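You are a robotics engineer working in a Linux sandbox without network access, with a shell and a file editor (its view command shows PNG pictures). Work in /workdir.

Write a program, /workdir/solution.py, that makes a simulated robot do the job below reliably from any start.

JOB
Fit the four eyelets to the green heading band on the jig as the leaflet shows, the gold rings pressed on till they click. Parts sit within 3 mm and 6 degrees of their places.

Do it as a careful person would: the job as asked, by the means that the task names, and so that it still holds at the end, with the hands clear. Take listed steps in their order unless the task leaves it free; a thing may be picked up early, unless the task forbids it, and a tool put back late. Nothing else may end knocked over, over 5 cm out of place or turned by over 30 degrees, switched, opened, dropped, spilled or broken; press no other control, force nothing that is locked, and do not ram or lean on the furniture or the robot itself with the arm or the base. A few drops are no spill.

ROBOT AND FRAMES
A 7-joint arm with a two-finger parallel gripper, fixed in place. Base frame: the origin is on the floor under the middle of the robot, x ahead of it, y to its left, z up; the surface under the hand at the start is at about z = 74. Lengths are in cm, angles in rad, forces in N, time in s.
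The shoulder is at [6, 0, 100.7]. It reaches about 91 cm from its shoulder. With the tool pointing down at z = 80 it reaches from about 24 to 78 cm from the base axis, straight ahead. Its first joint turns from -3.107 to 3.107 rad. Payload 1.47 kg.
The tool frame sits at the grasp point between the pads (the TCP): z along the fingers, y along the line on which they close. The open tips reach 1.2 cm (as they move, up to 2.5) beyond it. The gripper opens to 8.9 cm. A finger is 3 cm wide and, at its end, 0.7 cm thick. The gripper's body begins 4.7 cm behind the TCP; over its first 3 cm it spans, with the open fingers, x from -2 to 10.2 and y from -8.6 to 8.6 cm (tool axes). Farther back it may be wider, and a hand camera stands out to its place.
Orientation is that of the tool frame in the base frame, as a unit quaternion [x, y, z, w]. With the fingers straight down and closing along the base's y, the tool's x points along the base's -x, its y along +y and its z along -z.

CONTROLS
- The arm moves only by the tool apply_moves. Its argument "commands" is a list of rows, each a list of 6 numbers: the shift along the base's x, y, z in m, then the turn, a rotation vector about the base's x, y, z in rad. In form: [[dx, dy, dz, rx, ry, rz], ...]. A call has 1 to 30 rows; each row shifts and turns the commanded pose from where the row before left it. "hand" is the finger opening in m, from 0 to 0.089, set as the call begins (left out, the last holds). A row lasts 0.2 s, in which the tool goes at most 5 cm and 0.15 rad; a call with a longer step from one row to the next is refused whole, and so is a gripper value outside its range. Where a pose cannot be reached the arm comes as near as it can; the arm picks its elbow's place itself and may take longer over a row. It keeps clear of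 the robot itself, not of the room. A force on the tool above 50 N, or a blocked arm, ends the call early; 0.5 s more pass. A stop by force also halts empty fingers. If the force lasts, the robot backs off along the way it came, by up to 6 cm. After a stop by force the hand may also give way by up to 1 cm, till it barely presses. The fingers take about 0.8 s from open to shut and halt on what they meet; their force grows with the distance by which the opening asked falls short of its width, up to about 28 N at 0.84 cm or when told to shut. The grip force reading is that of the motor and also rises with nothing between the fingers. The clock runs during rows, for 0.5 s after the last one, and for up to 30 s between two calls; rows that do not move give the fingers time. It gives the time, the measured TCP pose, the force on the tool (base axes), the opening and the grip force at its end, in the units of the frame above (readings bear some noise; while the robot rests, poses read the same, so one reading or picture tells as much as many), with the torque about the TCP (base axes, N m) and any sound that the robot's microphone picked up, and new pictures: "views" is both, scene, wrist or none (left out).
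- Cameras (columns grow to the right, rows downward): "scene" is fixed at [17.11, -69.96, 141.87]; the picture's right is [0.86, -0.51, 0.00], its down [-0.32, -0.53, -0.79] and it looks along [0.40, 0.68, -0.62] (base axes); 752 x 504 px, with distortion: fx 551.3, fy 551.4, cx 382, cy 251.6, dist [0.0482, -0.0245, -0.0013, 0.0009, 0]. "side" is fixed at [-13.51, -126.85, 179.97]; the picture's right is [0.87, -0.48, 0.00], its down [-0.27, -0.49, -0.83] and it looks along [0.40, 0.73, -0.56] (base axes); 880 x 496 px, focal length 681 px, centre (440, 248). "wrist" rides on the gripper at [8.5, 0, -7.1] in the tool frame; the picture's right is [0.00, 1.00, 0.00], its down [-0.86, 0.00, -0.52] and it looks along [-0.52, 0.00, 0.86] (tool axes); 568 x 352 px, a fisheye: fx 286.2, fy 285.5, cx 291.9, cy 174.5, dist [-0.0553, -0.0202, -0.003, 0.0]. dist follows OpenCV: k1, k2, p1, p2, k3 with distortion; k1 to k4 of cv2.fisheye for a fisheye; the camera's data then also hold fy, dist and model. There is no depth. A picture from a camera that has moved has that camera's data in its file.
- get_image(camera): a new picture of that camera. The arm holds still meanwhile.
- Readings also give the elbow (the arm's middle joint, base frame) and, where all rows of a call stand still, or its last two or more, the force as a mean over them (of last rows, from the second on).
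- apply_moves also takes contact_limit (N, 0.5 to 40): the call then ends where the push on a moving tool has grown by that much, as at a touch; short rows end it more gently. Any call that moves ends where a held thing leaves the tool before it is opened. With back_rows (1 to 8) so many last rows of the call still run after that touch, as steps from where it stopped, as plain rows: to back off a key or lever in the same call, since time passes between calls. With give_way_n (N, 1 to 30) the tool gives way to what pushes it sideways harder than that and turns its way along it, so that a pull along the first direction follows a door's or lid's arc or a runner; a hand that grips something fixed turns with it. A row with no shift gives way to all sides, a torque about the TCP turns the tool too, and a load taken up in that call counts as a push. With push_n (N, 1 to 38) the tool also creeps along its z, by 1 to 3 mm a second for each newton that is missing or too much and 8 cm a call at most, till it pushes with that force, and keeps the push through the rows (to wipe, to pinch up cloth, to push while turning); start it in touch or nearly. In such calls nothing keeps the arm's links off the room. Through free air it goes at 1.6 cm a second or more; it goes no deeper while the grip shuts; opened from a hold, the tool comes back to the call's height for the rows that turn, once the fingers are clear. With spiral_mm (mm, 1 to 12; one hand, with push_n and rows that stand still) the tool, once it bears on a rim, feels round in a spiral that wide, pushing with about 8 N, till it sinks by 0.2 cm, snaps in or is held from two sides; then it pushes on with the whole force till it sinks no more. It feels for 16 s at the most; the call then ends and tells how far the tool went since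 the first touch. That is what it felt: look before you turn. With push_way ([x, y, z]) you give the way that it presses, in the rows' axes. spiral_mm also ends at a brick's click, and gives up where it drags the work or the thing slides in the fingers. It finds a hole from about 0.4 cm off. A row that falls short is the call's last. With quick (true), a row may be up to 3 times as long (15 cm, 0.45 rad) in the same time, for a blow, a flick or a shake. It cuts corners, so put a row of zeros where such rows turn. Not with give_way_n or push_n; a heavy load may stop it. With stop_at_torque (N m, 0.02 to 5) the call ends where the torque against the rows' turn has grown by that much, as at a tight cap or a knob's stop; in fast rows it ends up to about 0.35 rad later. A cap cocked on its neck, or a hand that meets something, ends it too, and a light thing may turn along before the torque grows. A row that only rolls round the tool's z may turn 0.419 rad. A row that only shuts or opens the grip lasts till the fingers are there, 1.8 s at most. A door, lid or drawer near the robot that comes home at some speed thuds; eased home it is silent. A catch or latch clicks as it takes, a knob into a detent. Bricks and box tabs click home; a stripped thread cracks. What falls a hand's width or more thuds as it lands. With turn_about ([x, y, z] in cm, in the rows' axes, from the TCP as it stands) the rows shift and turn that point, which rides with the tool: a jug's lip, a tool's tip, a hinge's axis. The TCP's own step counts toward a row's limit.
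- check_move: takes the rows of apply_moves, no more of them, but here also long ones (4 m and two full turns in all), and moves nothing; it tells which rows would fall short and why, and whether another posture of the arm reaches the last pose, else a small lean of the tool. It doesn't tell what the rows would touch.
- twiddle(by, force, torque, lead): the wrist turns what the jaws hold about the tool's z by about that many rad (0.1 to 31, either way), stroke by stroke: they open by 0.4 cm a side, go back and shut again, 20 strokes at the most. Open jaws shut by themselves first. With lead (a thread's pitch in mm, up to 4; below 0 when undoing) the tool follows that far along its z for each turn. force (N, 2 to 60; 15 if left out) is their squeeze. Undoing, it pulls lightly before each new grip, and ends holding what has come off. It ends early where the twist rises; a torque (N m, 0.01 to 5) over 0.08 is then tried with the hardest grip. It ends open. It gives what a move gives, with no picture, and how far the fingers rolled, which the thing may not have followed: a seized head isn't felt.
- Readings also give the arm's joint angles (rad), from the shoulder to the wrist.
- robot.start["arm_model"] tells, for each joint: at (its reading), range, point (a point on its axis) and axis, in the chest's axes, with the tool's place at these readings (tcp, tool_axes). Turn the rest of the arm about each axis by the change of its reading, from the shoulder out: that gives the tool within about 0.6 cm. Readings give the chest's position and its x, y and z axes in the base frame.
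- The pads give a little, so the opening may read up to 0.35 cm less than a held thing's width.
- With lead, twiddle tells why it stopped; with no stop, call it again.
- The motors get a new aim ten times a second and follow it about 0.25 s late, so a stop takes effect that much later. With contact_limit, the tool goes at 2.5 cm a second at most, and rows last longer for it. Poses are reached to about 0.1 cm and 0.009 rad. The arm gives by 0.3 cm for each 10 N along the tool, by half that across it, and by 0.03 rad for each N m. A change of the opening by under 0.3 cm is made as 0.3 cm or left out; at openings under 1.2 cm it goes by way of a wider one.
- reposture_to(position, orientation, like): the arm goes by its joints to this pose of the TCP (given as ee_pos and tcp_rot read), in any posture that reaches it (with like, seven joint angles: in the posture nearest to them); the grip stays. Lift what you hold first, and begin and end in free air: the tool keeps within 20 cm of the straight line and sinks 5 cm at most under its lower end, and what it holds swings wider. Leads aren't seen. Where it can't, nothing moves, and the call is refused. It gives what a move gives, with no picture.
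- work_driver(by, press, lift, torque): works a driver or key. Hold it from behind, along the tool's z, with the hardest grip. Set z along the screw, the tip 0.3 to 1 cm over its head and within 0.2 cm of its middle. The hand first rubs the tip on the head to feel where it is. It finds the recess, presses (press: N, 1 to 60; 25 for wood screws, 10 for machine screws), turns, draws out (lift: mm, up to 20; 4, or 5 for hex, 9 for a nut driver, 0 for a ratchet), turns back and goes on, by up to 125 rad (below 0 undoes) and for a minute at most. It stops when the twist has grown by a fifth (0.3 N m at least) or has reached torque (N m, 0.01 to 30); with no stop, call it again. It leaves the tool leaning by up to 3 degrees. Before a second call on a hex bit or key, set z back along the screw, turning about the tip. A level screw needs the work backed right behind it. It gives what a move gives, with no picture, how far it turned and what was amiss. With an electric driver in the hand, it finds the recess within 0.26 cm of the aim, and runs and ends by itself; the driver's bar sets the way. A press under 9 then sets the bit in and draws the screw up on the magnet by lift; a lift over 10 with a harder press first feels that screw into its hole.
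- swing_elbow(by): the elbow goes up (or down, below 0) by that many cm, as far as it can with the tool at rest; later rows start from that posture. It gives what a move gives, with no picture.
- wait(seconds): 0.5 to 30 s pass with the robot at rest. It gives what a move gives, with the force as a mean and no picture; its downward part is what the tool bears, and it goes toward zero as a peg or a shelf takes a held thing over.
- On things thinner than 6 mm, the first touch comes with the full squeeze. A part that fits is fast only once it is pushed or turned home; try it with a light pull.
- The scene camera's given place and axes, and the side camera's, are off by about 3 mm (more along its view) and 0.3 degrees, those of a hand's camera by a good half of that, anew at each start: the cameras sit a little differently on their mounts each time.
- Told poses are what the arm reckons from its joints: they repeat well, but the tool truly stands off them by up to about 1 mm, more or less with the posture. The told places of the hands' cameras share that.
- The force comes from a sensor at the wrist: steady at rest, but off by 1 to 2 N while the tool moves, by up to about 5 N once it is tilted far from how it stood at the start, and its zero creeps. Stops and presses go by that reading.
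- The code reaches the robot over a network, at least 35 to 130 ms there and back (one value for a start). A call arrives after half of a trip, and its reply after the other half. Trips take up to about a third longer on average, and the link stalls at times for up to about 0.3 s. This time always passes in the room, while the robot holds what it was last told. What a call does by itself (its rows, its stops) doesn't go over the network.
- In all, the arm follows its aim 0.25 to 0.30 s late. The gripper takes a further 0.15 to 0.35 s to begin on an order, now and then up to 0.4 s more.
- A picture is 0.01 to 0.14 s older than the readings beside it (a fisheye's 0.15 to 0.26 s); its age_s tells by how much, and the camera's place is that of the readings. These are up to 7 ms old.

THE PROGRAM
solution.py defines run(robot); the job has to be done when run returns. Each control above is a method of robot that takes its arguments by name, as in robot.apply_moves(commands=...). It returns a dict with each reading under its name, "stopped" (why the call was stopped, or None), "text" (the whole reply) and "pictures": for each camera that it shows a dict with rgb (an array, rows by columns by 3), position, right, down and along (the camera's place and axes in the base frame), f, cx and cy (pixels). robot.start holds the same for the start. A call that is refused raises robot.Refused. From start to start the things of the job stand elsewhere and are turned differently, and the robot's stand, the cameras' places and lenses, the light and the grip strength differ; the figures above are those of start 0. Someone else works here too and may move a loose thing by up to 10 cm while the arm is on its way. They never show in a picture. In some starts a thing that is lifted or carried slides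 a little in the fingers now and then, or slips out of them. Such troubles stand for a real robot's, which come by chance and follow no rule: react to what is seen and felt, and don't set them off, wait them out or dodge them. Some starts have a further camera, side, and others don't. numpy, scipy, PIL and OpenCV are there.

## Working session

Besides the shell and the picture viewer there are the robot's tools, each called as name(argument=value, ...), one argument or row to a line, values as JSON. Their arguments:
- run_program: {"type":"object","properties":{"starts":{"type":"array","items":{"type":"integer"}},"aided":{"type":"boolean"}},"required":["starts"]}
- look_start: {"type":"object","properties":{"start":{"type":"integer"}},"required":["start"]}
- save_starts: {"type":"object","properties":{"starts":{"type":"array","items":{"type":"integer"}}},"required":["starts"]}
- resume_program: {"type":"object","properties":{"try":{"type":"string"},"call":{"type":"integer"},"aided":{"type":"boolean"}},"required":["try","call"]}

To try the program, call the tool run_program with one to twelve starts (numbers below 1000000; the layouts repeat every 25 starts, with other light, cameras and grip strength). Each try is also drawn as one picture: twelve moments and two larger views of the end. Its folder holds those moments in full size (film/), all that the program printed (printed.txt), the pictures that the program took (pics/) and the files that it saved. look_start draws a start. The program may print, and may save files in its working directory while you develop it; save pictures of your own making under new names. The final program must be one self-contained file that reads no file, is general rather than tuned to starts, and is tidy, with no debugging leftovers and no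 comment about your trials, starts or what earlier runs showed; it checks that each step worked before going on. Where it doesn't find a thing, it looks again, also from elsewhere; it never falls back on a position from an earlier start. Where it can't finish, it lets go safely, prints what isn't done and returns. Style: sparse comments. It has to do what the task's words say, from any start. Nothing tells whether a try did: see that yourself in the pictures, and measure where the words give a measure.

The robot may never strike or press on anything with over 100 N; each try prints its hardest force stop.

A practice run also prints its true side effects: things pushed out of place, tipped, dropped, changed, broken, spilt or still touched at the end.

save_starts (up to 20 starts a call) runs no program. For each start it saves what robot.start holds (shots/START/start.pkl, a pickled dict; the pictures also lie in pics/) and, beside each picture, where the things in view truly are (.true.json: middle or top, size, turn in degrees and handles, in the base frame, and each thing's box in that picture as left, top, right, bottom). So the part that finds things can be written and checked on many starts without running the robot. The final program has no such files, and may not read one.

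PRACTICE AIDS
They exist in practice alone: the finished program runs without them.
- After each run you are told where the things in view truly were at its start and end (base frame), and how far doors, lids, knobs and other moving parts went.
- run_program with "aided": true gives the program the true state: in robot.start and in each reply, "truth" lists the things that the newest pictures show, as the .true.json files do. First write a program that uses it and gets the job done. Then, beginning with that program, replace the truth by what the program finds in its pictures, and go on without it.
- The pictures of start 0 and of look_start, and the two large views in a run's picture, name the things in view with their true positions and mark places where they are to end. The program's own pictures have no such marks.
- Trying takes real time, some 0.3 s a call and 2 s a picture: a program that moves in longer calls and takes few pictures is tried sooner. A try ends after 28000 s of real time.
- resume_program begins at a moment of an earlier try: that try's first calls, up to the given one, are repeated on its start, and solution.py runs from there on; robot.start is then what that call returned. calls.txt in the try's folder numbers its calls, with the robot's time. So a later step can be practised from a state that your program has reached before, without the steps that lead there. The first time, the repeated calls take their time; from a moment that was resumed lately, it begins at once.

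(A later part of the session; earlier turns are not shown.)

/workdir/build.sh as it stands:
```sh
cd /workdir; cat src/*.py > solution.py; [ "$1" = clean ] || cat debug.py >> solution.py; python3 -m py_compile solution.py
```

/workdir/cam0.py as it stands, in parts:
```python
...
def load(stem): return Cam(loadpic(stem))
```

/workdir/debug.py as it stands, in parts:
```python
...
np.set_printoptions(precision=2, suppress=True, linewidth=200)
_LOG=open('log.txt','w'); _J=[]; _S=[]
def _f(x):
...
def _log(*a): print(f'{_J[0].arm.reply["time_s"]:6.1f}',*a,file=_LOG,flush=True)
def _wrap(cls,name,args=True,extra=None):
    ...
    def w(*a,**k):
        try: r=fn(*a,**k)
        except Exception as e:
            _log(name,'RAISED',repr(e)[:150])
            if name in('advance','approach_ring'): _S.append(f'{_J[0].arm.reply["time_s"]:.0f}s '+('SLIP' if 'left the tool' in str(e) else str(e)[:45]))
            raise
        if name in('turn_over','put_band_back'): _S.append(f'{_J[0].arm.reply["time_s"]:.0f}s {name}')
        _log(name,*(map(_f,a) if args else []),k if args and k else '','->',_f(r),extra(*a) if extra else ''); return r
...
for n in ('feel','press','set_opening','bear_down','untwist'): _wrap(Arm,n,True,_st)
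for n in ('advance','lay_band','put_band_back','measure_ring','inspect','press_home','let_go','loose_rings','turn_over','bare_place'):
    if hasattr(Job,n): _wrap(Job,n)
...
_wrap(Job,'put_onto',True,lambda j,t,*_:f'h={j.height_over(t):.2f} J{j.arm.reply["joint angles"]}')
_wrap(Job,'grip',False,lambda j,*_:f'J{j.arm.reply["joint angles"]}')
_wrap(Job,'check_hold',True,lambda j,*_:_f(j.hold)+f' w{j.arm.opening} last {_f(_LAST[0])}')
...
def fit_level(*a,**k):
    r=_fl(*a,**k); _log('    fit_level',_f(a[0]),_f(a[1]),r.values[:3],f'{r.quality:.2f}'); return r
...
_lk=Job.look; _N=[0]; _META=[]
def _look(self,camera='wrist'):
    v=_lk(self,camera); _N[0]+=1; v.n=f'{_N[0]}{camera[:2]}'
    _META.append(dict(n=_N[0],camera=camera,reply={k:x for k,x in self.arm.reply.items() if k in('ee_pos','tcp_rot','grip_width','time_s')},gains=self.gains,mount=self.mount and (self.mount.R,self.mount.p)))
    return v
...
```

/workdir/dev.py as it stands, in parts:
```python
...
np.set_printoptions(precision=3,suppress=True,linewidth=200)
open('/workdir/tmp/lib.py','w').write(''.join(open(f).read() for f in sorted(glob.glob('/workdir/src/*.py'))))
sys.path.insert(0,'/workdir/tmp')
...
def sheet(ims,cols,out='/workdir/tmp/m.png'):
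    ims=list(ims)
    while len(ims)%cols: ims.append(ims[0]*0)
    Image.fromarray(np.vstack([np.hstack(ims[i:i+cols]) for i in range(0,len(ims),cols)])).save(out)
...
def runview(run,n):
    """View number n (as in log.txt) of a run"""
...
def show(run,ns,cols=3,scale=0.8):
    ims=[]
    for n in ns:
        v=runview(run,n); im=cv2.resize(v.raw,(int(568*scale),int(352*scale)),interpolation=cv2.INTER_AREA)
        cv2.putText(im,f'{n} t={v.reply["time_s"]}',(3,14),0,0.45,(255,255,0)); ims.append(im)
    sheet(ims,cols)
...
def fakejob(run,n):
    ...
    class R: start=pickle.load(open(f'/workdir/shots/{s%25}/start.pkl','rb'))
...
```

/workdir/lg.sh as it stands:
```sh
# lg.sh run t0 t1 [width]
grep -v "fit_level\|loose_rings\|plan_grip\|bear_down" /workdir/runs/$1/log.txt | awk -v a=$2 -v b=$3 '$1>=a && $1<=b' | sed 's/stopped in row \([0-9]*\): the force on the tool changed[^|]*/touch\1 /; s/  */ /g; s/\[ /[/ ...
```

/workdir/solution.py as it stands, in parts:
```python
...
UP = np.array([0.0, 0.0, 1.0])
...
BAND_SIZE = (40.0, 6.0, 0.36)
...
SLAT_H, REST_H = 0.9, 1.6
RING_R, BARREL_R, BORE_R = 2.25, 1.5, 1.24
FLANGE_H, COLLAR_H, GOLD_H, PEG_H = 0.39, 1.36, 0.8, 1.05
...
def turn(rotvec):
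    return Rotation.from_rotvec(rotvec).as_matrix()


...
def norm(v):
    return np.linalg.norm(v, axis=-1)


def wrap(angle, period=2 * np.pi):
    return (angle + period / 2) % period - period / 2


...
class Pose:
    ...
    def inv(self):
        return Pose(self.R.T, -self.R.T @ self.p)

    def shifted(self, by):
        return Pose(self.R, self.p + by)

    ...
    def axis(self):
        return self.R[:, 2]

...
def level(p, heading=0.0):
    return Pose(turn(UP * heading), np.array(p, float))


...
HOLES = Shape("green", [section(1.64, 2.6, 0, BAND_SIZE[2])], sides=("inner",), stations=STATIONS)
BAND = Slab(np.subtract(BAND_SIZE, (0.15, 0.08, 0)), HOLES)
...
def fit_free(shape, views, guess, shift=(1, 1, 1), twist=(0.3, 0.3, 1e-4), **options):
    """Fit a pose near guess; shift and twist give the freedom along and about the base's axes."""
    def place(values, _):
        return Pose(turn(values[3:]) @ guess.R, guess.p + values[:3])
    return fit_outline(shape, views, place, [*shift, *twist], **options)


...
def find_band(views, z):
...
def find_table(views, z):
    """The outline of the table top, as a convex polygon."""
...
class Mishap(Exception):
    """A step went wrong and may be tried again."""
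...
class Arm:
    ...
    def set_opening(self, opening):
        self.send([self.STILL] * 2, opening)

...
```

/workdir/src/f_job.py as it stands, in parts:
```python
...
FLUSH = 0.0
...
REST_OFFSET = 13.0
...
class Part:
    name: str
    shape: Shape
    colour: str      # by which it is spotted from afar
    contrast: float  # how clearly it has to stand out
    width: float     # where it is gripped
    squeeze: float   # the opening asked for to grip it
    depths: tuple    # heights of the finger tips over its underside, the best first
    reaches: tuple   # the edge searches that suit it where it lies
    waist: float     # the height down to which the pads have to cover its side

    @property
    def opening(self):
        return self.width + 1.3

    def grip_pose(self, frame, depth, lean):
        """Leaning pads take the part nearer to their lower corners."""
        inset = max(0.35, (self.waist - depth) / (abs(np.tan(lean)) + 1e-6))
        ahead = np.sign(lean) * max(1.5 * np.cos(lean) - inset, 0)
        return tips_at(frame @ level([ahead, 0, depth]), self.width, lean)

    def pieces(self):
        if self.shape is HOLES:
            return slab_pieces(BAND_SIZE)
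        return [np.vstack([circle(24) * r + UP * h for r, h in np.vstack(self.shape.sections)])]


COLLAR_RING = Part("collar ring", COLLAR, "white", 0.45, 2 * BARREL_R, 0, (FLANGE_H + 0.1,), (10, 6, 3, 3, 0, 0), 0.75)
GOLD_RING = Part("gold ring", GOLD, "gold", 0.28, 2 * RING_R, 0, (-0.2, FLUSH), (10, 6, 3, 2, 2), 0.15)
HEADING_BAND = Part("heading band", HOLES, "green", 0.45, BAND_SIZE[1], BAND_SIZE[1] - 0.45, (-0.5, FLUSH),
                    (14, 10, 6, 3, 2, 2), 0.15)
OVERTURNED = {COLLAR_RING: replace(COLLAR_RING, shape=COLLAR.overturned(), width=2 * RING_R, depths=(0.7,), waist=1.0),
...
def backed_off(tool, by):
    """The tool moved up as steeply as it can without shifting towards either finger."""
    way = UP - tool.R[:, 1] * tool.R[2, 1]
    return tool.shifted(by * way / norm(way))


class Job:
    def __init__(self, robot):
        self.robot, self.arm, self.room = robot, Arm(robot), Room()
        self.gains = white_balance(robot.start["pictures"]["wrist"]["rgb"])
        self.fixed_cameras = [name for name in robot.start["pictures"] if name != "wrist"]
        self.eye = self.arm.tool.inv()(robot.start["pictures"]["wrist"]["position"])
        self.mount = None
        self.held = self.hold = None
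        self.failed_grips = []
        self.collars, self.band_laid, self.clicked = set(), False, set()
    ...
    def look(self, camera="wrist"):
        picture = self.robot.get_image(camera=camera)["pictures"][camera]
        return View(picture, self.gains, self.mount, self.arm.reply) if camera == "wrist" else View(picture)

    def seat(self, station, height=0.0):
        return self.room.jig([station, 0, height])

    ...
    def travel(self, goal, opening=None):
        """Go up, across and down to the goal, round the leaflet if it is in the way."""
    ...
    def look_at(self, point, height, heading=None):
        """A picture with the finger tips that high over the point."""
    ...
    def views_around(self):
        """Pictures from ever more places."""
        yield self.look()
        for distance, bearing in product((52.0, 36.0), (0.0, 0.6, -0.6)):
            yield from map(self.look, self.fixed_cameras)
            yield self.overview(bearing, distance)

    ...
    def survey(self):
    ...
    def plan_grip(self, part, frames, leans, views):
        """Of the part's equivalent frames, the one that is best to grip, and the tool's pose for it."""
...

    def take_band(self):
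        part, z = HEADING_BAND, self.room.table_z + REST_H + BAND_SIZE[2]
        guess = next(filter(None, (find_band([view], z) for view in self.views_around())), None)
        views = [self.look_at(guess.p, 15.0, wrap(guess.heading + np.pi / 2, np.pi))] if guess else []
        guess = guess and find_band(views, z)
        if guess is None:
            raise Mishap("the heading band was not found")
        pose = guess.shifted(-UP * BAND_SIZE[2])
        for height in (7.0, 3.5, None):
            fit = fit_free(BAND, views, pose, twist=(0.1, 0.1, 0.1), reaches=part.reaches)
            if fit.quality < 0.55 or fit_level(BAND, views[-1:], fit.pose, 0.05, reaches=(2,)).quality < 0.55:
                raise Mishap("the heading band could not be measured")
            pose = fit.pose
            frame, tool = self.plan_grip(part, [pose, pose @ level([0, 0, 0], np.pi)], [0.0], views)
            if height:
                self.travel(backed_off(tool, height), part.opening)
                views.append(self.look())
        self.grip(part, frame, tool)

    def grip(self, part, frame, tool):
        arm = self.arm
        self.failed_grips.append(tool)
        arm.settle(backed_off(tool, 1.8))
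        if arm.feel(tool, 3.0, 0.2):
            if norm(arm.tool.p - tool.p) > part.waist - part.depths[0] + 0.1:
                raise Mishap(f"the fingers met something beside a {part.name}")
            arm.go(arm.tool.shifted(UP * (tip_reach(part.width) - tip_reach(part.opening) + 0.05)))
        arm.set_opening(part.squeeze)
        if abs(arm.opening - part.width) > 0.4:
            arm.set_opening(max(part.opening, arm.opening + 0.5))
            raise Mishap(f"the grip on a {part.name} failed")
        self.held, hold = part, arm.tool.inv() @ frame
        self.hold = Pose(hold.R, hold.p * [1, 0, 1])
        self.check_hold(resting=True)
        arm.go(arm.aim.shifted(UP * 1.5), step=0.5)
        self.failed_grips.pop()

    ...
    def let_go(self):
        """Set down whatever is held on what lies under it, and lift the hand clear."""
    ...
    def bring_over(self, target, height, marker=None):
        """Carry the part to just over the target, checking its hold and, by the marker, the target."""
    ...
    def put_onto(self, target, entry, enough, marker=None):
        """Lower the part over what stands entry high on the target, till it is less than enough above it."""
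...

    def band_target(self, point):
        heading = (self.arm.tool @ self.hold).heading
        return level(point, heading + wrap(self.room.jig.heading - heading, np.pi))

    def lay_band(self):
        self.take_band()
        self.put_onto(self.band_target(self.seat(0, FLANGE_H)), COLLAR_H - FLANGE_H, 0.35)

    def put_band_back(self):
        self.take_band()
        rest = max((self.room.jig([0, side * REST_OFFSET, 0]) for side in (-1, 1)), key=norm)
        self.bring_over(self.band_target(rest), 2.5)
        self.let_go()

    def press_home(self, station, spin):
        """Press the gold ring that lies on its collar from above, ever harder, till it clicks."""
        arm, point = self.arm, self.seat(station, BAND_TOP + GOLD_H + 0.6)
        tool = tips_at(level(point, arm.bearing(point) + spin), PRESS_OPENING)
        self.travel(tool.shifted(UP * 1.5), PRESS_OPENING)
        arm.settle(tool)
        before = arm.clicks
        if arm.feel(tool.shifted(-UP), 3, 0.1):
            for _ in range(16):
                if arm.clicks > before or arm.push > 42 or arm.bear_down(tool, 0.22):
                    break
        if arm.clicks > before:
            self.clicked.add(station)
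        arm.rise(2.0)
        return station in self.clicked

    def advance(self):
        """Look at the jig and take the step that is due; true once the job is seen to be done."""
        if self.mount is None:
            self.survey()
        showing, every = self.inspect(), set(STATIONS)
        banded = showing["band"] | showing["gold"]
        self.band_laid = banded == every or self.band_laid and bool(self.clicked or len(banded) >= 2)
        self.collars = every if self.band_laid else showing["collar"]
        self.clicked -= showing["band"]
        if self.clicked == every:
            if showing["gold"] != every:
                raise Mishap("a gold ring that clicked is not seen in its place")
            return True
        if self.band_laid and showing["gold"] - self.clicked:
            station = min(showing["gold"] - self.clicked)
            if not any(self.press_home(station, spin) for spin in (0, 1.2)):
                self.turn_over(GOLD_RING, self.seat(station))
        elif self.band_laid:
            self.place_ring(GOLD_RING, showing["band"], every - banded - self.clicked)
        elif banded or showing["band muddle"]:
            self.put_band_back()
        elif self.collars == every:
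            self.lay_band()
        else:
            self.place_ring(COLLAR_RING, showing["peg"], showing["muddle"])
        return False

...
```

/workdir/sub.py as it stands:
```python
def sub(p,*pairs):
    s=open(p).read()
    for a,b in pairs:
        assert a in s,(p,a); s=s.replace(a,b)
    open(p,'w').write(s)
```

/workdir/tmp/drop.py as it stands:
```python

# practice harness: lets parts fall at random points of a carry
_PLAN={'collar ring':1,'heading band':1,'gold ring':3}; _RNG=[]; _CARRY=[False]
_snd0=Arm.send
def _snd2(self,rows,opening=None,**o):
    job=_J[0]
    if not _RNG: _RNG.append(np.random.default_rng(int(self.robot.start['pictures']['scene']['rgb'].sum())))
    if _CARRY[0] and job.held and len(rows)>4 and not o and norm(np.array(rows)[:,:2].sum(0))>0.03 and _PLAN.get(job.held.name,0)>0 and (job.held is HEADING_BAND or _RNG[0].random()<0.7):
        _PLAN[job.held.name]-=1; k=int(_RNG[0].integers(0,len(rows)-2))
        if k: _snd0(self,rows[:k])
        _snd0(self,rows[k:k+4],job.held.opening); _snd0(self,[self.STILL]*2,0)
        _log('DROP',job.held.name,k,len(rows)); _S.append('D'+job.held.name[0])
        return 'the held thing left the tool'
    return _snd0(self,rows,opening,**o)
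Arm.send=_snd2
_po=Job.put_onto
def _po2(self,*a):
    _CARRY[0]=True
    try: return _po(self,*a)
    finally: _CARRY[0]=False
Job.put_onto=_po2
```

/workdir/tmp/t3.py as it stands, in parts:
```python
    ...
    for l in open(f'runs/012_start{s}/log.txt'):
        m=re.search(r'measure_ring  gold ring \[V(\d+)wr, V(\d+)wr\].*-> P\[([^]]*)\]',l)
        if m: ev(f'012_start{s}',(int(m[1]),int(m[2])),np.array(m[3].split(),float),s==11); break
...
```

```bash
cd /workdir && sh lg.sh 019_start31 257 310 200 | grep -v "advance\|let_go"; echo; sh lg.sh 019_start37 248 350 200 | grep -v "advance\|let_go"; cat > tmp/t4.py <<'EOF'
import sys; sys.path.insert(0,'/workdir')
from dev import *
ims=[]
for run,ts in (('019_start31',(270,274,300)),('019_start37',(268,275,305))):
    M=pickle.load(open(f'runs/{run}/meta.pkl','rb'))
    for t in ts:
        n=[m['n'] for m in M if m['reply']['time_s']<t and m['camera']=='wrist'][-1]; v=runview(run,n)
        im=cv2.resize(v.raw,None,fx=.75,fy=.75,interpolation=cv2.INTER_AREA); cv2.putText(im,f'{n} {v.reply["time_s"]}',(3,14),0,.45,(255,255,0)); ims.append(im)
sheet(ims,3)
EOF
python3 tmp/t4.py
```

```text
 258.3 DROP heading band 2 8
 258.3 put_onto RAISED Mishap('the held thing left the tool')
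 258.3 lay_band RAISED Mishap('the held thing left the tool')
 265.6 inspect -> {'collar': [-15.0, -5.0, 5.0, 15.0]} 
 281.0 feel P[61.2 -0.04 77.16] ax[-0.38 -0. -0.93] h1.56 3.00 0.20 -> None | [61.31, -0.06, 77.31] F[0.4, -1.6, 2.4] w7.28 g0.3 
 282.8 set_opening 5.55 -> None | [61.39, 0.01, 77.42] F[3.0, -0.2, 2.9] w5.64 g2.0 
 282.8 check_hold RAISED Mishap('a heading band slipped out of the fingers')
 282.8 grip RAISED Mishap('a heading band slipped out of the fingers')
 282.8 lay_band RAISED Mishap('a heading band slipped out of the fingers')
 299.1 inspect -> {'band muddle': [-15.0, -5.0, 5.0, 15.0]} 
 308.1 put_band_back RAISED Mishap("a heading band lies where it can't be gripped")

 248.0 DROP heading band 4 8
 248.0 put_onto RAISED Mishap('the held thing left the tool')
 248.0 lay_band RAISED Mishap('the held thing left the tool')
 263.4 inspect -> {'band muddle': [-15.0, -5.0, 5.0, 15.0]} 
 279.6 feel P[61.79 -0.12 78.55] ax[-0.37 0. -0.93] h1.56 3.00 0.20 -> None | [61.72, -0.09, 78.55] F[-0.1, -0.6, 1.3] w7.23 g0.0 
 281.3 set_opening 5.55 -> None | [62.19, -0.12, 78.7] F[9.6, -0.6, -1.5] w5.76 g5.2 
 281.3 check_hold {'resting': True} -> [V70wr, 0.30] P[-0.04 -0.22 2.39] ax[0.03 0.02 -1.] h0.01 w5.76 last F(P[61.13 -0.16 76.54] ax[0.37 0.03 0.93] h1.58 HOLES v[-0.04 -0.22 -0. -0.03 -0.] q0.67 a0.
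 283.0 grip -> None J[-0.152, 0.812, 0.218, 1.326, -0.145, 1.401, -1.484]
 286.3 check_hold RAISED Mishap('a heading band slipped out of the fingers')
 286.3 put_band_back RAISED Mishap('a heading band slipped out of the fingers')
 295.4 inspect -> {'band': [-15.0, -5.0, 5.0], 'band muddle': [15.0]} 
 310.3 feel P[61.52 -0.02 78.55] ax[-0.39 -0. -0.92] h-1.57 3.00 0.20 -> None | [61.58, -0.02, 78.69] F[0.9, -1.2, 3.6] w7.29 g0.6 
 312.5 set_opening 5.55 -> None | [62.2, -0.02, 78.76] F[16.3, -1.3, -3.6] w5.91 g8.6 
 312.5 check_hold {'resting': True} -> [V78wr, 0.00] P[-0.01 0. 2.55] ax[0. -0.02 -1.] h-0.00 w5.91 last F(P[61.17 0.04 76.42] ax[0.39 -0.02 0.92] h-1.58 HOLES v[-0.08 0.08 -0. -0.02 -0.] q0.14 a0.14)
 314.2 grip -> None J[0.159, 0.829, -0.236, 1.3, 0.155, 1.436, 1.484]
 317.5 check_hold RAISED Mishap('a heading band slipped out of the fingers')
 317.5 put_band_back RAISED Mishap('a heading band slipped out of the fingers')
 329.2 inspect -> {'band muddle': [5.0], 'band': [-15.0, -5.0, 15.0]} 
 345.1 feel P[61.1 -0.02 78.58] ax[-0.3 -0. -0.95] h-1.57 3.00 0.20 -> None | [61.1, -0.05, 78.57] F[0.2, -0.4, 0.9] w7.29 g0.0 
 346.7 set_opening 5.55 -> None | [61.03, -0.03, 78.64] F[0.0, -0.4, 1.4] w6.0 g10.9 
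 346.7 check_hold {'resting': True} -> [V87wr, 0.13] P[-0.11 0.06 2.14] ax[0. 0. -1.] h0.00 w6.0 last F(P[60.33 0.07 76.62] ax[0.3 0. 0.95] h-1.57 HOLES v[-0.11 0.06 -0. -0. 0.] q0.57 a0.35)
 348.4 grip -> None J[0.152, 0.714, -0.201, 1.489, 0.126, 1.26, 1.491]
```

View /workdir/tmp/m.png

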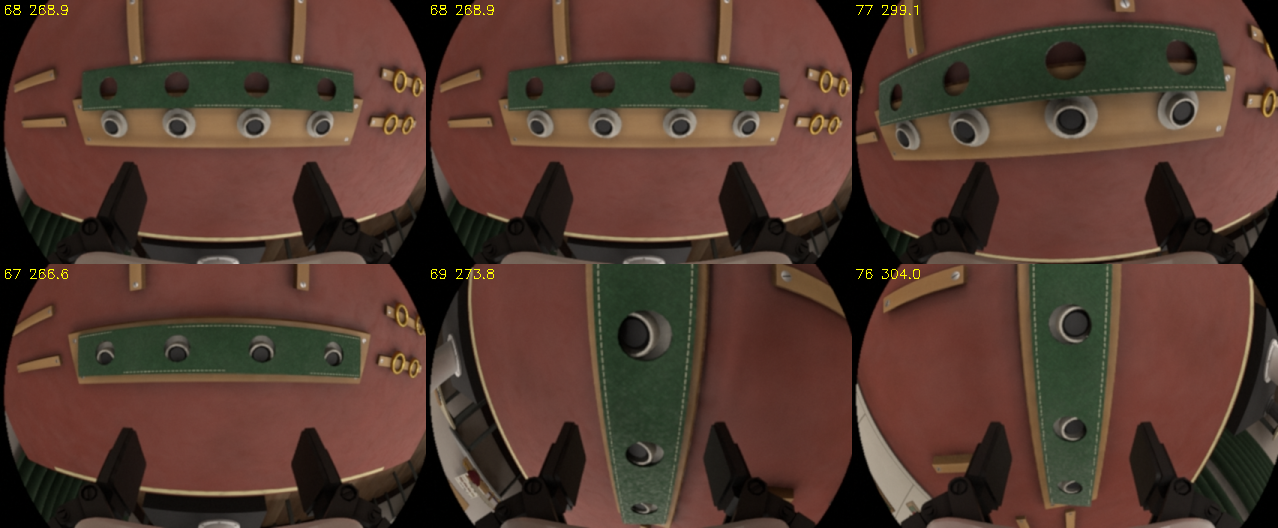

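```bash
cd /workdir && sh lg.sh 019_start25 349 965 230 | grep "measure\|DROP\|left the tool;\|check_hold\|turn_over\|inspect" | sed 's/measure_ring gold ring/MR/; s/check_hold/CH/; s/STOP.HEARD stopped in//; s/the held.*measured one/LEFT/; s/ v\[[^]]*\]//; s/last F(P[^h]*h[^ ]*//; s/{.resting.: True}/rest/; s/\] \[[^]]*\] -> F/] F/' | cut -c1-130
```

```text
 349.4 DROP gold ring 2 19
 355.4 inspect -> {'band': [-15.0, -5.0, 5.0], 'gold': [15.0]} 
 359.4 MR [V83wr] F(P[64.05 -30.52 75.13] ax[0.18 0.15 0.97] h0.00 GOLD q0.65 a0.51) 
 363.4 MR [V83wr, V84wr] F(P[63.79 -30.41 74.55] ax[-0. -0. 1.] h-0.00 OVERTURNED q0.57 a0.37) 
 375.6 MR [V86wr] F(P[64.04 -30.46 75.2] ax[0.16 0.14 0.98] h-0.00 GOLD q0.67 a0.52) 
 379.1 MR [V86wr, V87wr] F(P[63.92 -30.39 74.98] ax[0.19 0.14 0.97] h0.00 GOLD q0.62 a0.44) 
 385.9 MR [V86wr, V87wr, V88wr] F(P[63.84 -30.38 74.63] ax[0.19 0.09 0.98] h-0.01 OVERTURNED q0.58 a0.40) 
 393.8 CH rest -> [V89wr, 0.21] P[-1.55 0.01 2.74] ax[0.76 0. -0.65] h0.00 w4.37  OVERTURNED q0.54 a0.29)
 401.5 CH -> [V90wr, 0.43] P[-1.5 0.02 2.87] ax[0.66 0. -0.75] h0.00 w4.37  OVERTURNED q0.89 a0.40)
 404.4 CH -> [V91wr, 0.04] P[-1.48 0.02 2.87] ax[0.65 0. -0.76] h0.00 w4.37  OVERTURNED q0.90 a0.41)
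 424.9 CH rest -> [V92wr, 0.38] P[1.26 0.05 2.8] ax[-0.62 0.01 -0.78] h0.00 w4.37  OVERTURNED q0.70 a0.65)
 439.8 turn_over gold ring [63.79 -30.41 74.55] -> None 
 452.2 inspect -> {'band': [-15.0, -5.0, 5.0], 'gold': [15.0]} 
 455.9 MR [V97wr] F(P[58.72 -29.56 73.72] ax[-0. -0. 1.] h0.00 GOLD q0.84 a0.77) 
 459.0 MR [V97wr, V98wr] F(P[58.83 -29.65 73.9] ax[-0. 0. 1.] h0.00 OVERTURNED q0.73 a0.49) 
 463.2 MR [V97wr, V98wr, V99wr] F(P[58.82 -29.65 73.92] ax[-0. 0. 1.] h0.00 GOLD q0.79 a0.55) 
 471.1 CH rest -> [V100wr, 0.51] P[-0.56 -0. 2.6] ax[0.06 -0. -1.] h0.00 w4.39  GOLD q0.45 a0.37)
 480.3 DROP gold ring 10 15
 485.6 inspect -> {'band': [-15.0, -5.0, 5.0], 'gold': [15.0]} 
 488.0 MR [V104wr] F(P[39.64 -6.19 74.02] ax[-0. 0. 1.] h0.00 OVERTURNED q0.98 a0.74) 
 490.2 MR [V104wr, V105wr] F(P[39.56 -6.17 73.85] ax[-0. 0. 1.] h0.00 OVERTURNED q0.95 a0.69) 
 496.2 MR [V107wr] F(P[39.59 -6.21 73.93] ax[-0. 0. 1.] h0.00 OVERTURNED q0.96 a0.69) 
 498.2 MR [V107wr, V108wr] F(P[39.55 -6.18 73.82] ax[-0. -0. 1.] h0.00 OVERTURNED q0.93 a0.66) 
 502.6 MR [V107wr, V108wr, V109wr] F(P[39.56 -6.19 73.86] ax[-0. 0. 1.] h0.00 OVERTURNED q0.93 a0.64) 
 513.0 CH rest -> [V110wr, 0.15] P[-0.09 -0.01 2.52] ax[0.03 0. -1.] h-0.00 w4.49  OVERTURNED q0.57 a0.77)
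 521.6 CH -> [V111wr, 0.12] P[-0.05 0.08 2.52] ax[0.04 0. -1.] h-0.00 w4.49  OVERTURNED q0.95 a0.82)
 539.1 CH rest -> [V112wr, 0.25] P[1.17 0.07 2.78] ax[-0.61 -0. -0.79] h0.00 w4.49  OVERTURNED q0.59 a0.54)
 553.7 turn_over gold ring [39.56 -6.17 73.85] -> None 
 564.7 inspect -> {'band': [-15.0, -5.0, 5.0], 'gold': [15.0]} 
 566.9 MR [V116wr] F(P[53.59 0.95 76.33] ax[0. 0. 1.] h-0.00 GOLD q0.91 a0.65) 
 570.5 MR [V116wr, V117wr] F(P[53.61 0.95 76.34] ax[0. 0. 1.] h-0.00 GOLD q0.84 a0.62) 
 578.8 CH rest -> [V118wr, 0.15] P[0. 0.03 2.28] ax[-0.05 0.01 -1.] h-0.00 w4.39  GOLD q0.62 a0.30)
 587.5 DROP gold ring 9 14
 594.8 inspect -> {'band muddle': [-15.0], 'band': [-5.0, 5.0], 'gold': [15.0]} 
 597.6 MR [V123wr] F(P[53.33 -13.55 76.1] ax[-0.12 0.16 0.98] h0.05 OVERTURNED q0.89 a0.68) 
 600.5 MR [V123wr, V124wr] F(P[53.55 -13.63 76.42] ax[-0.15 0.18 0.97] h0.05 OVERTURNED q0.85 a0.57) 
 606.6 MR [V126wr] F(P[53.48 -13.59 76.18] ax[-0.11 0.17 0.98] h0.01 OVERTURNED q0.91 a0.69) 
 609.1 MR [V126wr, V127wr] F(P[53.55 -13.62 76.36] ax[-0.13 0.18 0.98] h-0.04 OVERTURNED q0.90 a0.63) 
 616.7 CH rest -> [V128wr, 0.25] P[-0.01 -0. 2.8] ax[0.07 -0.01 -1.] h0.00 w4.49  OVERTURNED q0.67 a0.62)
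 623.1  row 16: LEFT | [39.2, -10.33, 81.0] F[0.9, -1.0, 0.3] w2.55 g1.4 
 623.1 turn_over RAISED Mishap('stopped in row 16: LEFT')
 623.1 advance RAISED Mishap('stopped in row 16: LEFT')
 630.6 inspect -> {'band': [-15.0, -5.0, 5.0], 'gold': [15.0]} 
 633.0 MR [V132wr] F(P[38.48 11.17 73.89] ax[-0. -0. 1.] h0.00 GOLD q0.91 a0.59) 
 635.5 MR [V132wr, V133wr] F(P[38.52 11.16 73.98] ax[-0. -0. 1.] h0.00 GOLD q0.90 a0.59) 
 644.5 CH rest -> [V134wr, 0.10] P[0.02 0.02 2.53] ax[-0.08 0. -1.] h-0.00 w4.37  GOLD q0.54 a0.50)
 651.2 CH -> [V135wr, 0.08] P[-0.04 -0.02 2.53] ax[-0.09 0. -1.] h-0.00 w4.37  GOLD q0.76 a0.59)
 662.5 inspect -> {'gold': [-15.0, 15.0], 'band': [-5.0, 5.0]} 
 685.1 inspect -> {'gold': [-15.0, 15.0], 'band': [-5.0, 5.0]} 
 689.3 MR [V142wr] F(P[55.16 -39.53 74.89] ax[0. 0. 1.] h0.00 GOLD q0.84 a0.72) 
 692.3 MR [V142wr, V143wr] F(P[55.15 -39.52 74.88] ax[0. -0. 1.] h0.00 GOLD q0.84 a0.69) 
 700.5 CH rest -> [V144wr, 0.04] P[-0.07 -0.01 2.2] ax[0. 0. -1.] h-0.00 w4.44  GOLD q0.64 a0.54)
 704.7  row 3: LEFT | [54.75, -31.81, 81.1] F[0.2, -0.9, 0.4] w0.0 g2.3 
 704.7 put_onto RAISED Mishap('stopped in row 3: LEFT')
 704.7 advance RAISED Mishap('stopped in row 3: LEFT')
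 711.0 inspect -> {'gold': [-15.0, 15.0], 'band': [-5.0, 5.0]} 
 715.1 MR [V149wr] F(P[49.62 -39.06 73.88] ax[0. 0. 1.] h0.00 OVERTURNED q0.94 a0.72) 
 717.4 MR [V149wr, V150wr] F(P[49.62 -39.05 73.87] ax[-0. 0. 1.] h0.00 OVERTURNED q0.96 a0.78) 
 725.2 MR [V152wr] F(P[49.64 -39.06 73.89] ax[-0. 0. 1.] h0.00 OVERTURNED q0.94 a0.77) 
 727.3 MR [V152wr, V153wr] F(P[49.62 -39.07 73.87] ax[-0. 0. 1.] h0.00 OVERTURNED q0.95 a0.78) 
 735.2 CH rest -> [V154wr, 0.16] P[-0.04 -0.02 2.61] ax[0.03 0. -1.] h-0.00 w4.37  OVERTURNED q0.60 a0.65)
 743.7 CH -> [V155wr, 0.11] P[0.03 0.05 2.61] ax[0.04 0. -1.] h-0.00 w4.37  OVERTURNED q0.89 a0.79)
 763.0 CH rest -> [V156wr, 0.24] P[1.18 0.04 2.73] ax[-0.61 0. -0.79] h0.01 w4.37  OVERTURNED q0.50 a0.53)
 777.8 turn_over gold ring [49.62 -39.05 73.87] -> None 
 788.7 inspect -> {'band': [-5.0, 5.0], 'gold': [-15.0, 15.0]} 
 790.9 MR [V160wr] F(P[41.67 -10.08 73.89] ax[-0. 0. 1.] h0.00 OVERTURNED q0.97 a0.72) 
 793.2 MR [V160wr, V161wr] F(P[41.64 -10.06 73.79] ax[-0. 0. 1.] h0.00 OVERTURNED q0.94 a0.72) 
 797.5 MR [V160wr, V161wr, V162wr] F(P[41.66 -10.07 73.83] ax[-0. -0. 1.] h0.00 OVERTURNED q0.93 a0.68) 
 803.9 MR [V164wr] F(P[41.71 -10.08 73.91] ax[-0. 0. 1.] h0.00 OVERTURNED q0.95 a0.67) 
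 806.0 MR [V164wr, V165wr] F(P[41.68 -10.07 73.87] ax[-0. 0. 1.] h0.00 OVERTURNED q0.93 a0.68) 
 813.8 CH rest -> [V166wr, 0.13] P[-0.08 -0. 2.52] ax[0.02 -0. -1.] h0.00 w4.37  OVERTURNED q0.52 a0.63)
 821.2 CH -> [V167wr, 0.07] P[-0.1 0.04 2.52] ax[0.03 -0. -1.] h0.00 w4.37  OVERTURNED q0.81 a0.74)
 838.3 CH rest -> [V168wr, 0.19] P[1.14 0.01 2.76] ax[-0.61 -0. -0.79] h0.00 w4.37  OVERTURNED q0.57 a0.53)
 853.0 turn_over gold ring [41.66 -10.07 73.83] -> None 
 864.7 inspect -> {'band': [-5.0, 5.0], 'gold': [-15.0, 15.0]} 
 867.0 MR [V172wr] F(P[40.37 -2.48 73.94] ax[-0. 0. 1.] h0.00 GOLD q0.93 a0.78) 
 869.5 MR [V172wr, V173wr] F(P[40.38 -2.49 73.95] ax[-0. -0. 1.] h0.00 GOLD q0.91 a0.70) 
 874.1 MR [V172wr, V173wr, V174wr] F(P[40.37 -2.49 73.95] ax[-0. 0. 1.] h0.00 GOLD q0.90 a0.69) 
 883.7 CH rest -> [V175wr, 0.03] P[-0.04 -0.02 2.57] ax[0.09 0. -1.] h0.00 w4.44  GOLD q0.67 a0.41)
 889.4 CH -> [V176wr, 0.14] P[-0. -0.03 2.57] ax[0.14 0. -0.99] h0.00 w4.44  GOLD q0.68 a0.45)
 901.4 inspect -> {'gold': [-15.0, 5.0, 15.0], 'band': [-5.0]} 
 920.3 inspect -> {'gold': [-15.0, 5.0, 15.0], 'band': [-5.0]} 
 923.5 MR [V183wr] F(P[39.57 7.24 74.11] ax[-0.07 -0.04 1.] h-0.00 GOLD q0.90 a0.60) 
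 926.0 MR [V183wr, V184wr] F(P[39.52 7.22 73.94] ax[-0. -0. 1.] h0.00 GOLD q0.85 a0.58) 
 931.4 MR [V183wr, V184wr, V185wr] F(P[39.55 7.24 73.94] ax[-0. 0. 1.] h0.00 GOLD q0.83 a0.56) 
 936.8 MR [V184wr, V185wr, V186wr] F(P[39.55 7.22 73.9] ax[-0. 0. 1.] h0.00 GOLD q0.86 a0.57) 
 944.0 MR [V185wr, V186wr, V187wr] F(P[39.55 7.24 73.92] ax[-0. 0. 1.] h0.00 GOLD q0.78 a0.50) 
 954.0 CH rest -> [V188wr, 0.14] P[-0.16 -0.03 2.75] ax[0.23 0. -0.97] h0.00 w4.37  GOLD q0.63 a0.44)
 959.2  row 7: LEFT | [51.5, -4.49, 82.19] F[0.5, -0.8, 0.3] w2.65 g1.7 
 959.2 put_onto RAISED Mishap('stopped in row 7: LEFT')
 959.2 advance RAISED Mishap('stopped in row 7: LEFT')
```

```bash
cd /workdir && for a in "420 453" "535 565" "760 789" "836 865"; do sh lg.sh 019_start25 $a 200 | grep "feel\|set_open\|untwist\|STOP\|SHORT"; echo; done; cat > tmp/t4.py <<'EOF'
import sys; sys.path.insert(0,'/workdir')
from dev import *
show('019_start25',[83,88,92,93,112,113],scale=.75)
EOF
python3 tmp/t4.py
```

```text
 422.7 feel P[39.91 -2.61 76.77] ax[-0.06 -0.58 -0.81] h1.47 3.00 0.20 -> None | [39.86, -2.59, 76.84] F[0.8, -0.6, -0.2] w5.75 g0.1 
 424.9 set_opening 0 -> None | [39.86, -2.57, 76.85] F[0.1, -0.9, 3.2] w4.37 g28.0 
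 436.3 feel P[39.45 -6.42 73.11] ax[0.1 0.95 -0.29] h1.46 {'step': 0.25} -> touch17 | [39.43, -6.32, 76.89] F[1.0, -0.1, -0.1] w4.37 g27.9 
 437.9 set_opening 5.80 -> None | [39.44, -6.33, 76.88] F[1.0, -0.1, -0.4] w5.75 g0.1 
 448.2 untwist -> None | [49.26, -8.27, 92.08] F[0.8, -0.4, 0.0] w5.75 g0.0 

 537.0 feel P[37.01 13.96 76.77] ax[0.23 -0.54 -0.81] h1.97 3.00 0.20 -> None | [37.01, 13.99, 76.83] F[1.1, -0.4, 0.7] w5.8 g0.2 
 539.1 set_opening 0 -> None | [37.01, 13.99, 76.84] F[1.0, -0.2, 0.7] w4.49 g27.9 
 550.4 feel P[38.41 10.45 73.16] ax[-0.37 0.89 -0.27] h1.99 {'step': 0.25} -> touch16 | [38.41, 10.51, 77.04] F[1.2, -0.6, 0.5] w4.49 g27.7 
 551.9 set_opening 5.80 -> None | [38.41, 10.51, 77.03] F[1.5, -0.5, 0.0] w5.75 g0.0 
 560.4 untwist -> None | [47.75, 13.5, 92.0] F[1.0, -0.6, 0.5] w5.75 g0.0 

 760.8 feel P[38.25 10.8 76.77] ax[0.17 -0.56 -0.81] h1.87 3.00 0.20 -> None | [38.27, 10.77, 76.76] F[0.1, -0.9, 0.4] w5.75 g0.1 
 763.0 set_opening 0 -> None | [38.24, 10.77, 76.8] F[0.1, -1.0, 0.4] w4.37 g27.3 
 774.3 feel P[39.3 7.19 73.1] ax[-0.28 0.92 -0.27] h1.88 {'step': 0.25} -> touch16 | [39.28, 7.24, 77.11] F[0.2, -0.8, 2.0] w4.37 g28.1 
 775.7 set_opening 5.80 -> None | [39.29, 7.24, 77.12] F[0.6, -1.1, 0.1] w5.75 g0.1 
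 784.7 untwist -> None | [48.97, 9.29, 92.11] F[0.3, -1.0, 0.5] w5.75 g0.2 

 836.1 feel P[40. 0.78 76.77] ax[-0. -0.58 -0.81] h1.57 3.00 0.20 -> None | [40.01, 0.79, 76.74] F[0.0, -1.1, 0.5] w5.75 g0.0 
 838.3 set_opening 0 -> None | [40.03, 0.77, 76.83] F[-0.4, -1.3, 3.6] w4.37 g27.7 
 849.5 feel P[40.01 -2.99 73.12] ax[0. 0.96 -0.27] h1.58 {'step': 0.25} -> touch16 | [40.02, -2.98, 77.07] F[0.5, -1.4, 0.0] w4.37 g27.6 
 850.9 set_opening 5.80 -> None | [40.01, -2.97, 77.08] F[0.9, -1.2, 0.2] w5.75 g0.0 
 860.2 untwist -> None | [49.9, -3.98, 92.16] F[0.0, -0.8, 0.4] w5.75 g0.1 
```

View /workdir/tmp/m.png

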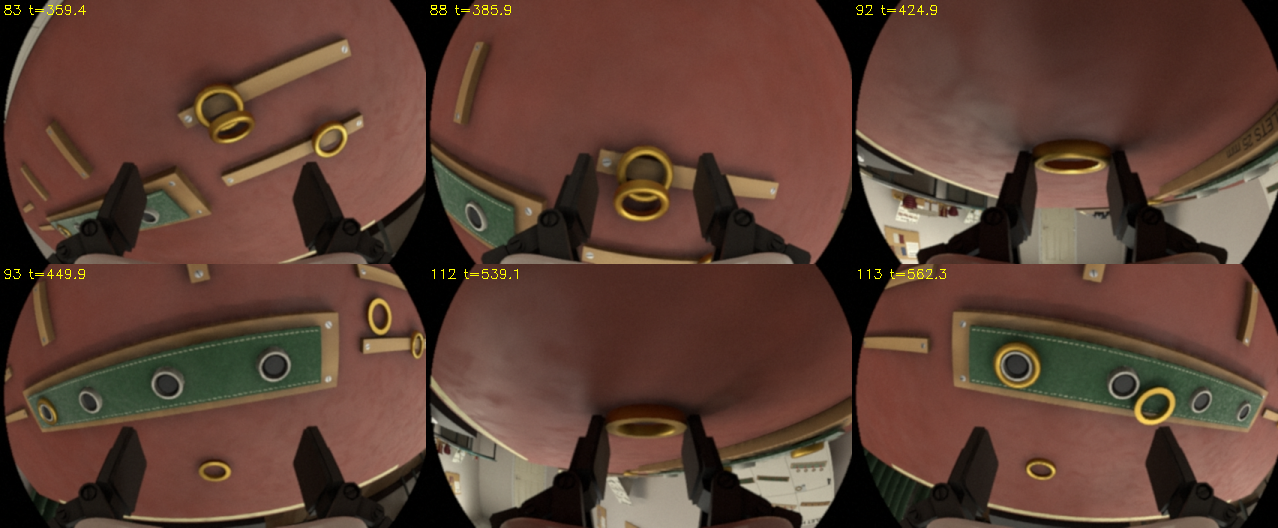

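```bash
cd /workdir && head -20 tmp/e1.py; grep -n " 25[6-9]\.\| 26[0-1]\." runs/019_start31/calls.txt | cut -c1-120; grep -n " 24[7-9]\.\| 25[0-1]\." runs/019_start37/calls.txt | cut -c1-120; head -c 600 shots/9/pics/000_scene.true.json
```

```text
def run(robot):
    arm=Arm(robot)
    def st(t): r=arm.reply; print(t,r['time_s'],r['ee_pos'],np.round(arm.tool.axis,2),r['joint angles'],r['elbow'],round(arm.spare_reach(arm.tool),1),r['stopped'])
    st('start'); print(robot.start['text'][-600:])
    g=Pose(tool_axes(0.3),np.array([48,12,92.]))
    arm.go(g); st('mid')
    arm.reply=robot.swing_elbow(by=30); st('swing'); print(arm.reply['text'][:300])
    arm.reply=robot.reposture_to(position=list(g.p),orientation=list(Rotation.from_matrix(g.R).as_quat()),like=[0.3,0,0,2.1,0,1,0]); st('repost'); print(arm.reply['text'][:300])
    print(robot.check_move(commands=[[0.4,0,0,0,0,0]]))
174:174 256.3 s apply_moves
175:175 258.3 s apply_moves
176:176 259.7 s apply_moves
165:165 248.0 s apply_moves
166:166 249.4 s apply_moves
{"time_s": 0.0, "things": [{"name": "collar ring", "centre": [75.2, 34.4, 74.7], "size": [4.5, 4.5, 1.4], "yaw": 36.0, "tilt": 0, "foot_top_z": [74.0, 75.4], "box": [376, 143, 393, 156]}, {"name": "collar ring", "centre": [77.2, 25.8, 74.7], "size": [4.5, 4.5, 1.4], "yaw": 97.0, "tilt": 0, "foot_top_z": [74.0, 75.4], "box": [400, 160, 418, 175]}, {"name": "collar ring", "centre": [47.9, 2.4, 74.7], "size": [4.5, 4.5, 1.4], "yaw": 162.0, "tilt": 0, "foot_top_z": [74.0, 75.4], "box": [344, 277, 364, 295]}, {"name": "collar ring", "centre": [56.3, 25.4, 75.2], "size": [4.5, 4.5, 1.4], "yaw": 15.0
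```

```bash
cd /workdir && python3 - <<'EOF'
from sub import sub
s=open('src/f_job.py').read()
a=s.index('    def take_band('); b=s.index('    def grip(')
s=s[:a]+'''    def take_band(self):
        z = self.room.table_z + REST_H + BAND_SIZE[2]
        guess = next(filter(None, (find_band([view], z) for view in self.views_around())), None)
        views = [self.look_at(guess.p, 15.0)] if guess else []
        guess = guess and find_band(views, z)
        if guess is None:
            raise Mishap("the heading band was not found")
        pose = guess.shifted(-UP * BAND_SIZE[2])
        for height in (7.0, 3.5, None):
            fit = fit_free(BAND, views, pose, twist=(0.3, 0.3, 0.1), reaches=HEADING_BAND.reaches)
            if min(fit.quality, fit_level(BAND, views[-1:], fit.pose, 0.05, reaches=(2,)).quality) < 0.55:
                raise Mishap("the heading band could not be measured")
            pose = fit.pose
            part, frame = across_hems(pose)
            _, tool = self.plan_grip(part, [frame, frame @ level([0, 0, 0], np.pi)], [0.0], views)
            if height:
                self.travel(backed_off(tool, height), part.opening)
                views.append(self.look())
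        self.grip(part, pose, tool)

'''+s[b:]
a=s.index('    def band_target('); b=s.index('    def press_home(')
s=s[:a]+'''    def move_band(self, onto_collars):
        """Lay the band over the collars, or else back on its rest, where it can be taken squarely."""
        self.take_band()
        heading = (self.arm.tool @ self.hold).heading
        heading += wrap(self.room.jig.heading - heading, np.pi)
        if onto_collars and abs(self.hold.axis[1]) < 0.05:
            self.put_onto(level(self.seat(0, FLANGE_H), heading), COLLAR_H - FLANGE_H, 0.35)
        else:
            rest = max((self.room.jig([0, side * REST_OFFSET, 0]) for side in (-1, 1)), key=norm)
            self.bring_over(level(rest, heading), 2.5)
            self.let_go()

'''+s[b:]
open('src/f_job.py','w').write(s)
sub('src/f_job.py',('''        elif banded or showing["band muddle"]:
            self.put_band_back()
        elif self.collars == every:
            self.lay_band()
''','''        elif self.collars == every or banded or showing["band muddle"]:
            self.move_band(onto_collars=self.collars == every)
'''),
('''class Job:
''','''def across_hems(pose):
    """The band as the fingers meet it. The hand leans only a little, so that a pad gets down to the lower hem."""
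    slope = np.arcsin(pose.R[2, 1])
    excess = slope - np.clip(slope, -0.22, 0.22)
    width = BAND_SIZE[1] * np.cos(excess) + BAND_SIZE[2] * abs(np.sin(excess))
    frame = pose @ Pose(turn([-excess, 0, 0]), 0 * UP) @ level(-UP * BAND_SIZE[1] / 2 * abs(np.sin(excess)))
    return replace(HEADING_BAND, width=width), frame


class Job:
'''),
('''    squeeze: float   # the opening asked for to grip it
''','''    squeeze: float   # by how much the opening asked for falls short of that
'''),
('2 * BARREL_R, 0, (FLANGE_H','2 * BARREL_R, np.inf, (FLANGE_H'),('2 * RING_R, 0, (-0.2','2 * RING_R, np.inf, (-0.2'),
('''BAND_SIZE[1], BAND_SIZE[1] - 0.45, (-0.5, FLUSH),
                    (14''','''BAND_SIZE[1], 0.45, (-0.5, FLUSH), (14'''),
('arm.set_opening(part.squeeze)','arm.set_opening(max(0, part.width - part.squeeze))'))
sub('debug.py',("'lay_band','put_band_back','measure_ring'","'move_band','measure_ring'"),
("if name in('turn_over','put_band_back')","if name in('turn_over','move_band')"),
("""    v=_lk(self,camera); _N""","""    gi=self.robot.get_image; T=[]
    class _R:
        def get_image(_,camera): T.append(gi(camera=camera)); return T[0]
    rb,self.robot=self.robot,_R()
    try: v=_lk(self,camera)
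    finally: self.robot=rb
    _TRUE[:]=T[0].get('truth') or []
    _N"""),("gains=self.gains,","gains=self.gains,truth=list(_TRUE),"),("_J=[]; _S=[]","_J=[]; _S=[]; _TRUE=[]"),
("""_wrap(Job,'grip',False,lambda j,*_:f'J{j.arm.reply["joint angles"]}')""",
"""_gr=Job.grip
def _grip(self,part,frame,tool):
    c=frame([0,0,part.shape.height/2]); T=[t for t in _TRUE if isinstance(t,dict)]
    t=min(T,key=lambda t:norm(c-t['centre'])) if T else None
    _log('GRIP',part.name,_f(part.shape),c,f't{np.degrees(frame.tilt):.0f}','true',t and (t['centre'],t.get('tilt')),'hold',_f(tool.inv()@frame))
    return _gr(self,part,frame,tool)
Job.grip=_grip"""))
sub('tmp/drop.py',("job.held is HEADING_BAND","job.held.shape is HOLES"))
EOF
cat > resume.py <<'EOF'
"""python3 resume.py RUN N : appends to solution.py a start-up that takes over RUN's survey and does N steps"""
import sys
from dev import *
run,N=sys.argv[1],int(sys.argv[2])
M=pickle.load(open(f'runs/{run}/meta.pkl','rb')); job=fakejob(run,1); r=job.room; m=M[-1]
out=find_table([runview(run,n) for n in range(1,6)],74)
open('solution.py','a').write(f'''
def _survey(self):
    r=self.room; r.jig=level({r.jig.p.tolist()},np.pi/2); r.leaflet=level({r.leaflet.p.tolist()},{r.leaflet.heading}); r.table_z={r.table_z}
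    r.outline=np.array({out.round(1).tolist()}); self.mount=Pose(np.array({m['mount'][0].tolist()}),np.array({m['mount'][1].tolist()})); self.gains=np.array({m['gains'].tolist()})
    self.clicked={sys.argv[3] if len(sys.argv)>3 else 'set()'}; self.band_laid={len(sys.argv)>3}
Job.survey=_survey
def _exp(robot):
    robot.start['pictures']={{c:robot.get_image(camera=c)['pictures'][c] for c in ('wrist','scene')}}
    job=Job(robot); job.survey(); job.let_go()
    for _ in range({N}):
        try: job.advance()
        except Mishap: job.let_go()
_run=_exp
''')
EOF
sh build.sh && python3 resume.py 019_start31 2
```

```text
(no output)
```

resume_program(
  try="019_start31",
  call=176,
  aided=true,
)

```text
start 31: the program ran to its end; ended at 335 s after 51 calls; force stops 0; side effects: none; picture: runs/020_start31/film.png
truly, at the start (base frame, cm): collar ring middle [47.6, 25.6, 74.7], turned 60.0 degrees; collar ring middle [44.2, 35.8, 74.7], turned 81.0 degrees; collar ring middle [70.3, 26.4, 74.7], turned -40.0 degrees; collar ring middle [72.2, 35.1, 74.7], turned -129.0 degrees; heading band middle [68.2, 0.0, 75.8], turned -90.0 degrees; face ring middle [55.2, -32.3, 75.3], turned -84.0 degrees; face ring middle [55.2, -39.5, 75.3], turned -90.0 degrees; face ring middle [63.9, -31.9, 75.3], turned -99.0 degrees; face ring middle [64.0, -39.6, 75.3], turned -96.0 degrees
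truly, at the end (base frame, cm): collar ring middle [55.2, -15.0, 76.2], turned 11.0 degrees; collar ring middle [55.2, 15.0, 76.2], turned 43.0 degrees; collar ring middle [55.2, 5.0, 76.2], turned -57.0 degrees; collar ring middle [55.2, -5.0, 76.2], turned -164.0 degrees; heading band middle [55.2, -0.1, 76.1], turned -90.0 degrees; face ring middle [55.2, -32.3, 75.3], turned -84.0 degrees; face ring middle [55.2, -39.5, 75.3], turned -90.0 degrees; face ring middle [63.9, -31.9, 75.3], turned -99.0 degrees; face ring middle [64.0, -39.6, 75.3], turned -96.0 degrees; eyelet leaflet middle [88.7, -9.2, 87.3], turned -87.0 degrees
299s move_band; 335s move_band cpu 7
```

```bash
cd /workdir && sh lg.sh 020_start31 257 340 230 | grep -v "advance\|let_go"; sh build.sh && python3 resume.py 019_start37 2
```

```text
 266.9 inspect -> {'collar': [-15.0, -5.0, 5.0, 15.0]} 
 277.1 GRIP heading band HOLES [60.48 -0.03 75.36] t22 true ([60.5, -0.1, 75.3], 21) hold P[0. -0. 1.64] ax[-0. 0.16 -0.99] h0.00
 283.9 feel P[60.77 -0.02 76.79] ax[-0.22 -0. -0.98] h1.56 3.00 0.20 -> None | [60.78, -0.07, 76.84] F[0.1, 0.2, -0.1] w7.24 g0.1 
 286.1 set_opening 5.53 -> None | [60.78, -0.06, 76.95] F[-1.4, 0.1, 3.8] w5.95 g10.8 
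 286.1 check_hold {'resting': True} -> [V7wr, 0.11] P[0.02 -0.1 1.8] ax[0. 0.16 -0.99] h0.00 w5.95 last F(P[60.28 -0.04 75.22] ax[0.37 0. 0.93] h1.56 HOLES v[-0.02 -0.1 0. -0. 0.] q0.85 a0.58)
 291.1 check_hold -> [V8wr, 0.04] P[0.05 -0.12 1.8] ax[0.01 0.16 -0.99] h0.00 w5.95 last F(P[68.2 0.09 78.84] ax[-0. 0. 1.] h1.56 HOLES v[0.02 -0.02 -0. -0. 0.] q0.69 a0.80)
 295.7 feel P[67.99 -0. 75.35] ax[0.16 0.01 -0.99] h1.58 {'step': 0.25} -> touch12 | [68.04, 0.04, 77.44] F[0.1, 0.7, 0.1] w5.95 g9.9 
 297.1 set_opening 7.28 -> None | [67.97, -0.06, 77.44] F[0.1, 0.4, -0.2] w7.28 g0.0 
 299.1 move_band {'onto_collars': True} -> None 
 305.2 inspect -> {'collar': [-15.0, -5.0, 5.0, 15.0]} 
 316.8 GRIP heading band HOLES [68.18 0.07 75.8] t0 true ([68.2, 0.0, 75.8], 0) hold P[0. 0. 1.61] ax[0. 0. -1.] h3.14
 321.5 feel P[68.18 0.08 77.23] ax[0. -0. -1.] h-1.57 3.00 0.20 -> None | [68.24, 0.04, 77.22] F[0.0, 0.2, -0.3] w7.28 g0.1 
 322.9 set_opening 5.55 -> None | [68.23, 0.04, 77.22] F[0.3, 0.1, -0.1] w5.98 g9.3 
 322.9 check_hold {'resting': True} -> [V16wr, 0.14] P[-0.05 0.12 1.6] ax[0.01 -0. -1.] h3.14 w5.98 last F(P[68.12 0.08 75.62] ax[-0. -0.01 1.] h1.57 HOLES v[-0.01 0.12 0. -0.01 0.] q0.96 a0.67)
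 328.2 check_hold -> [V17wr, 0.03] P[-0.05 0.09 1.6] ax[0.01 -0. -1.] h3.14 w5.98 last F(P[55.22 0.1 79.25] ax[0. 0.01 1.] h1.57 HOLES v[-0. -0.02 0. 0.01 -0.] q0.88 a0.73)
 333.2 feel P[55.25 -0.01 77.24] ax[0. -0.01 -1.] h-1.57 -> touch12 | [55.25, -0.04, 77.7] F[-0.1, 0.2, 0.1] w5.98 g9.7 
 334.6 set_opening 7.30 -> None | [55.25, -0.04, 77.7] F[-0.1, 0.0, -0.2] w7.31 g0.1 
 334.6 put_onto P[55.16 0.03 75.94] ax[0. 0. 1.] h1.57 0.97 0.35 -> None h=0.15 J[0.244, 0.389, -0.243, 2.152, 0.138, 0.614, 1.482]
 334.6 move_band {'onto_collars': True} -> None 
```

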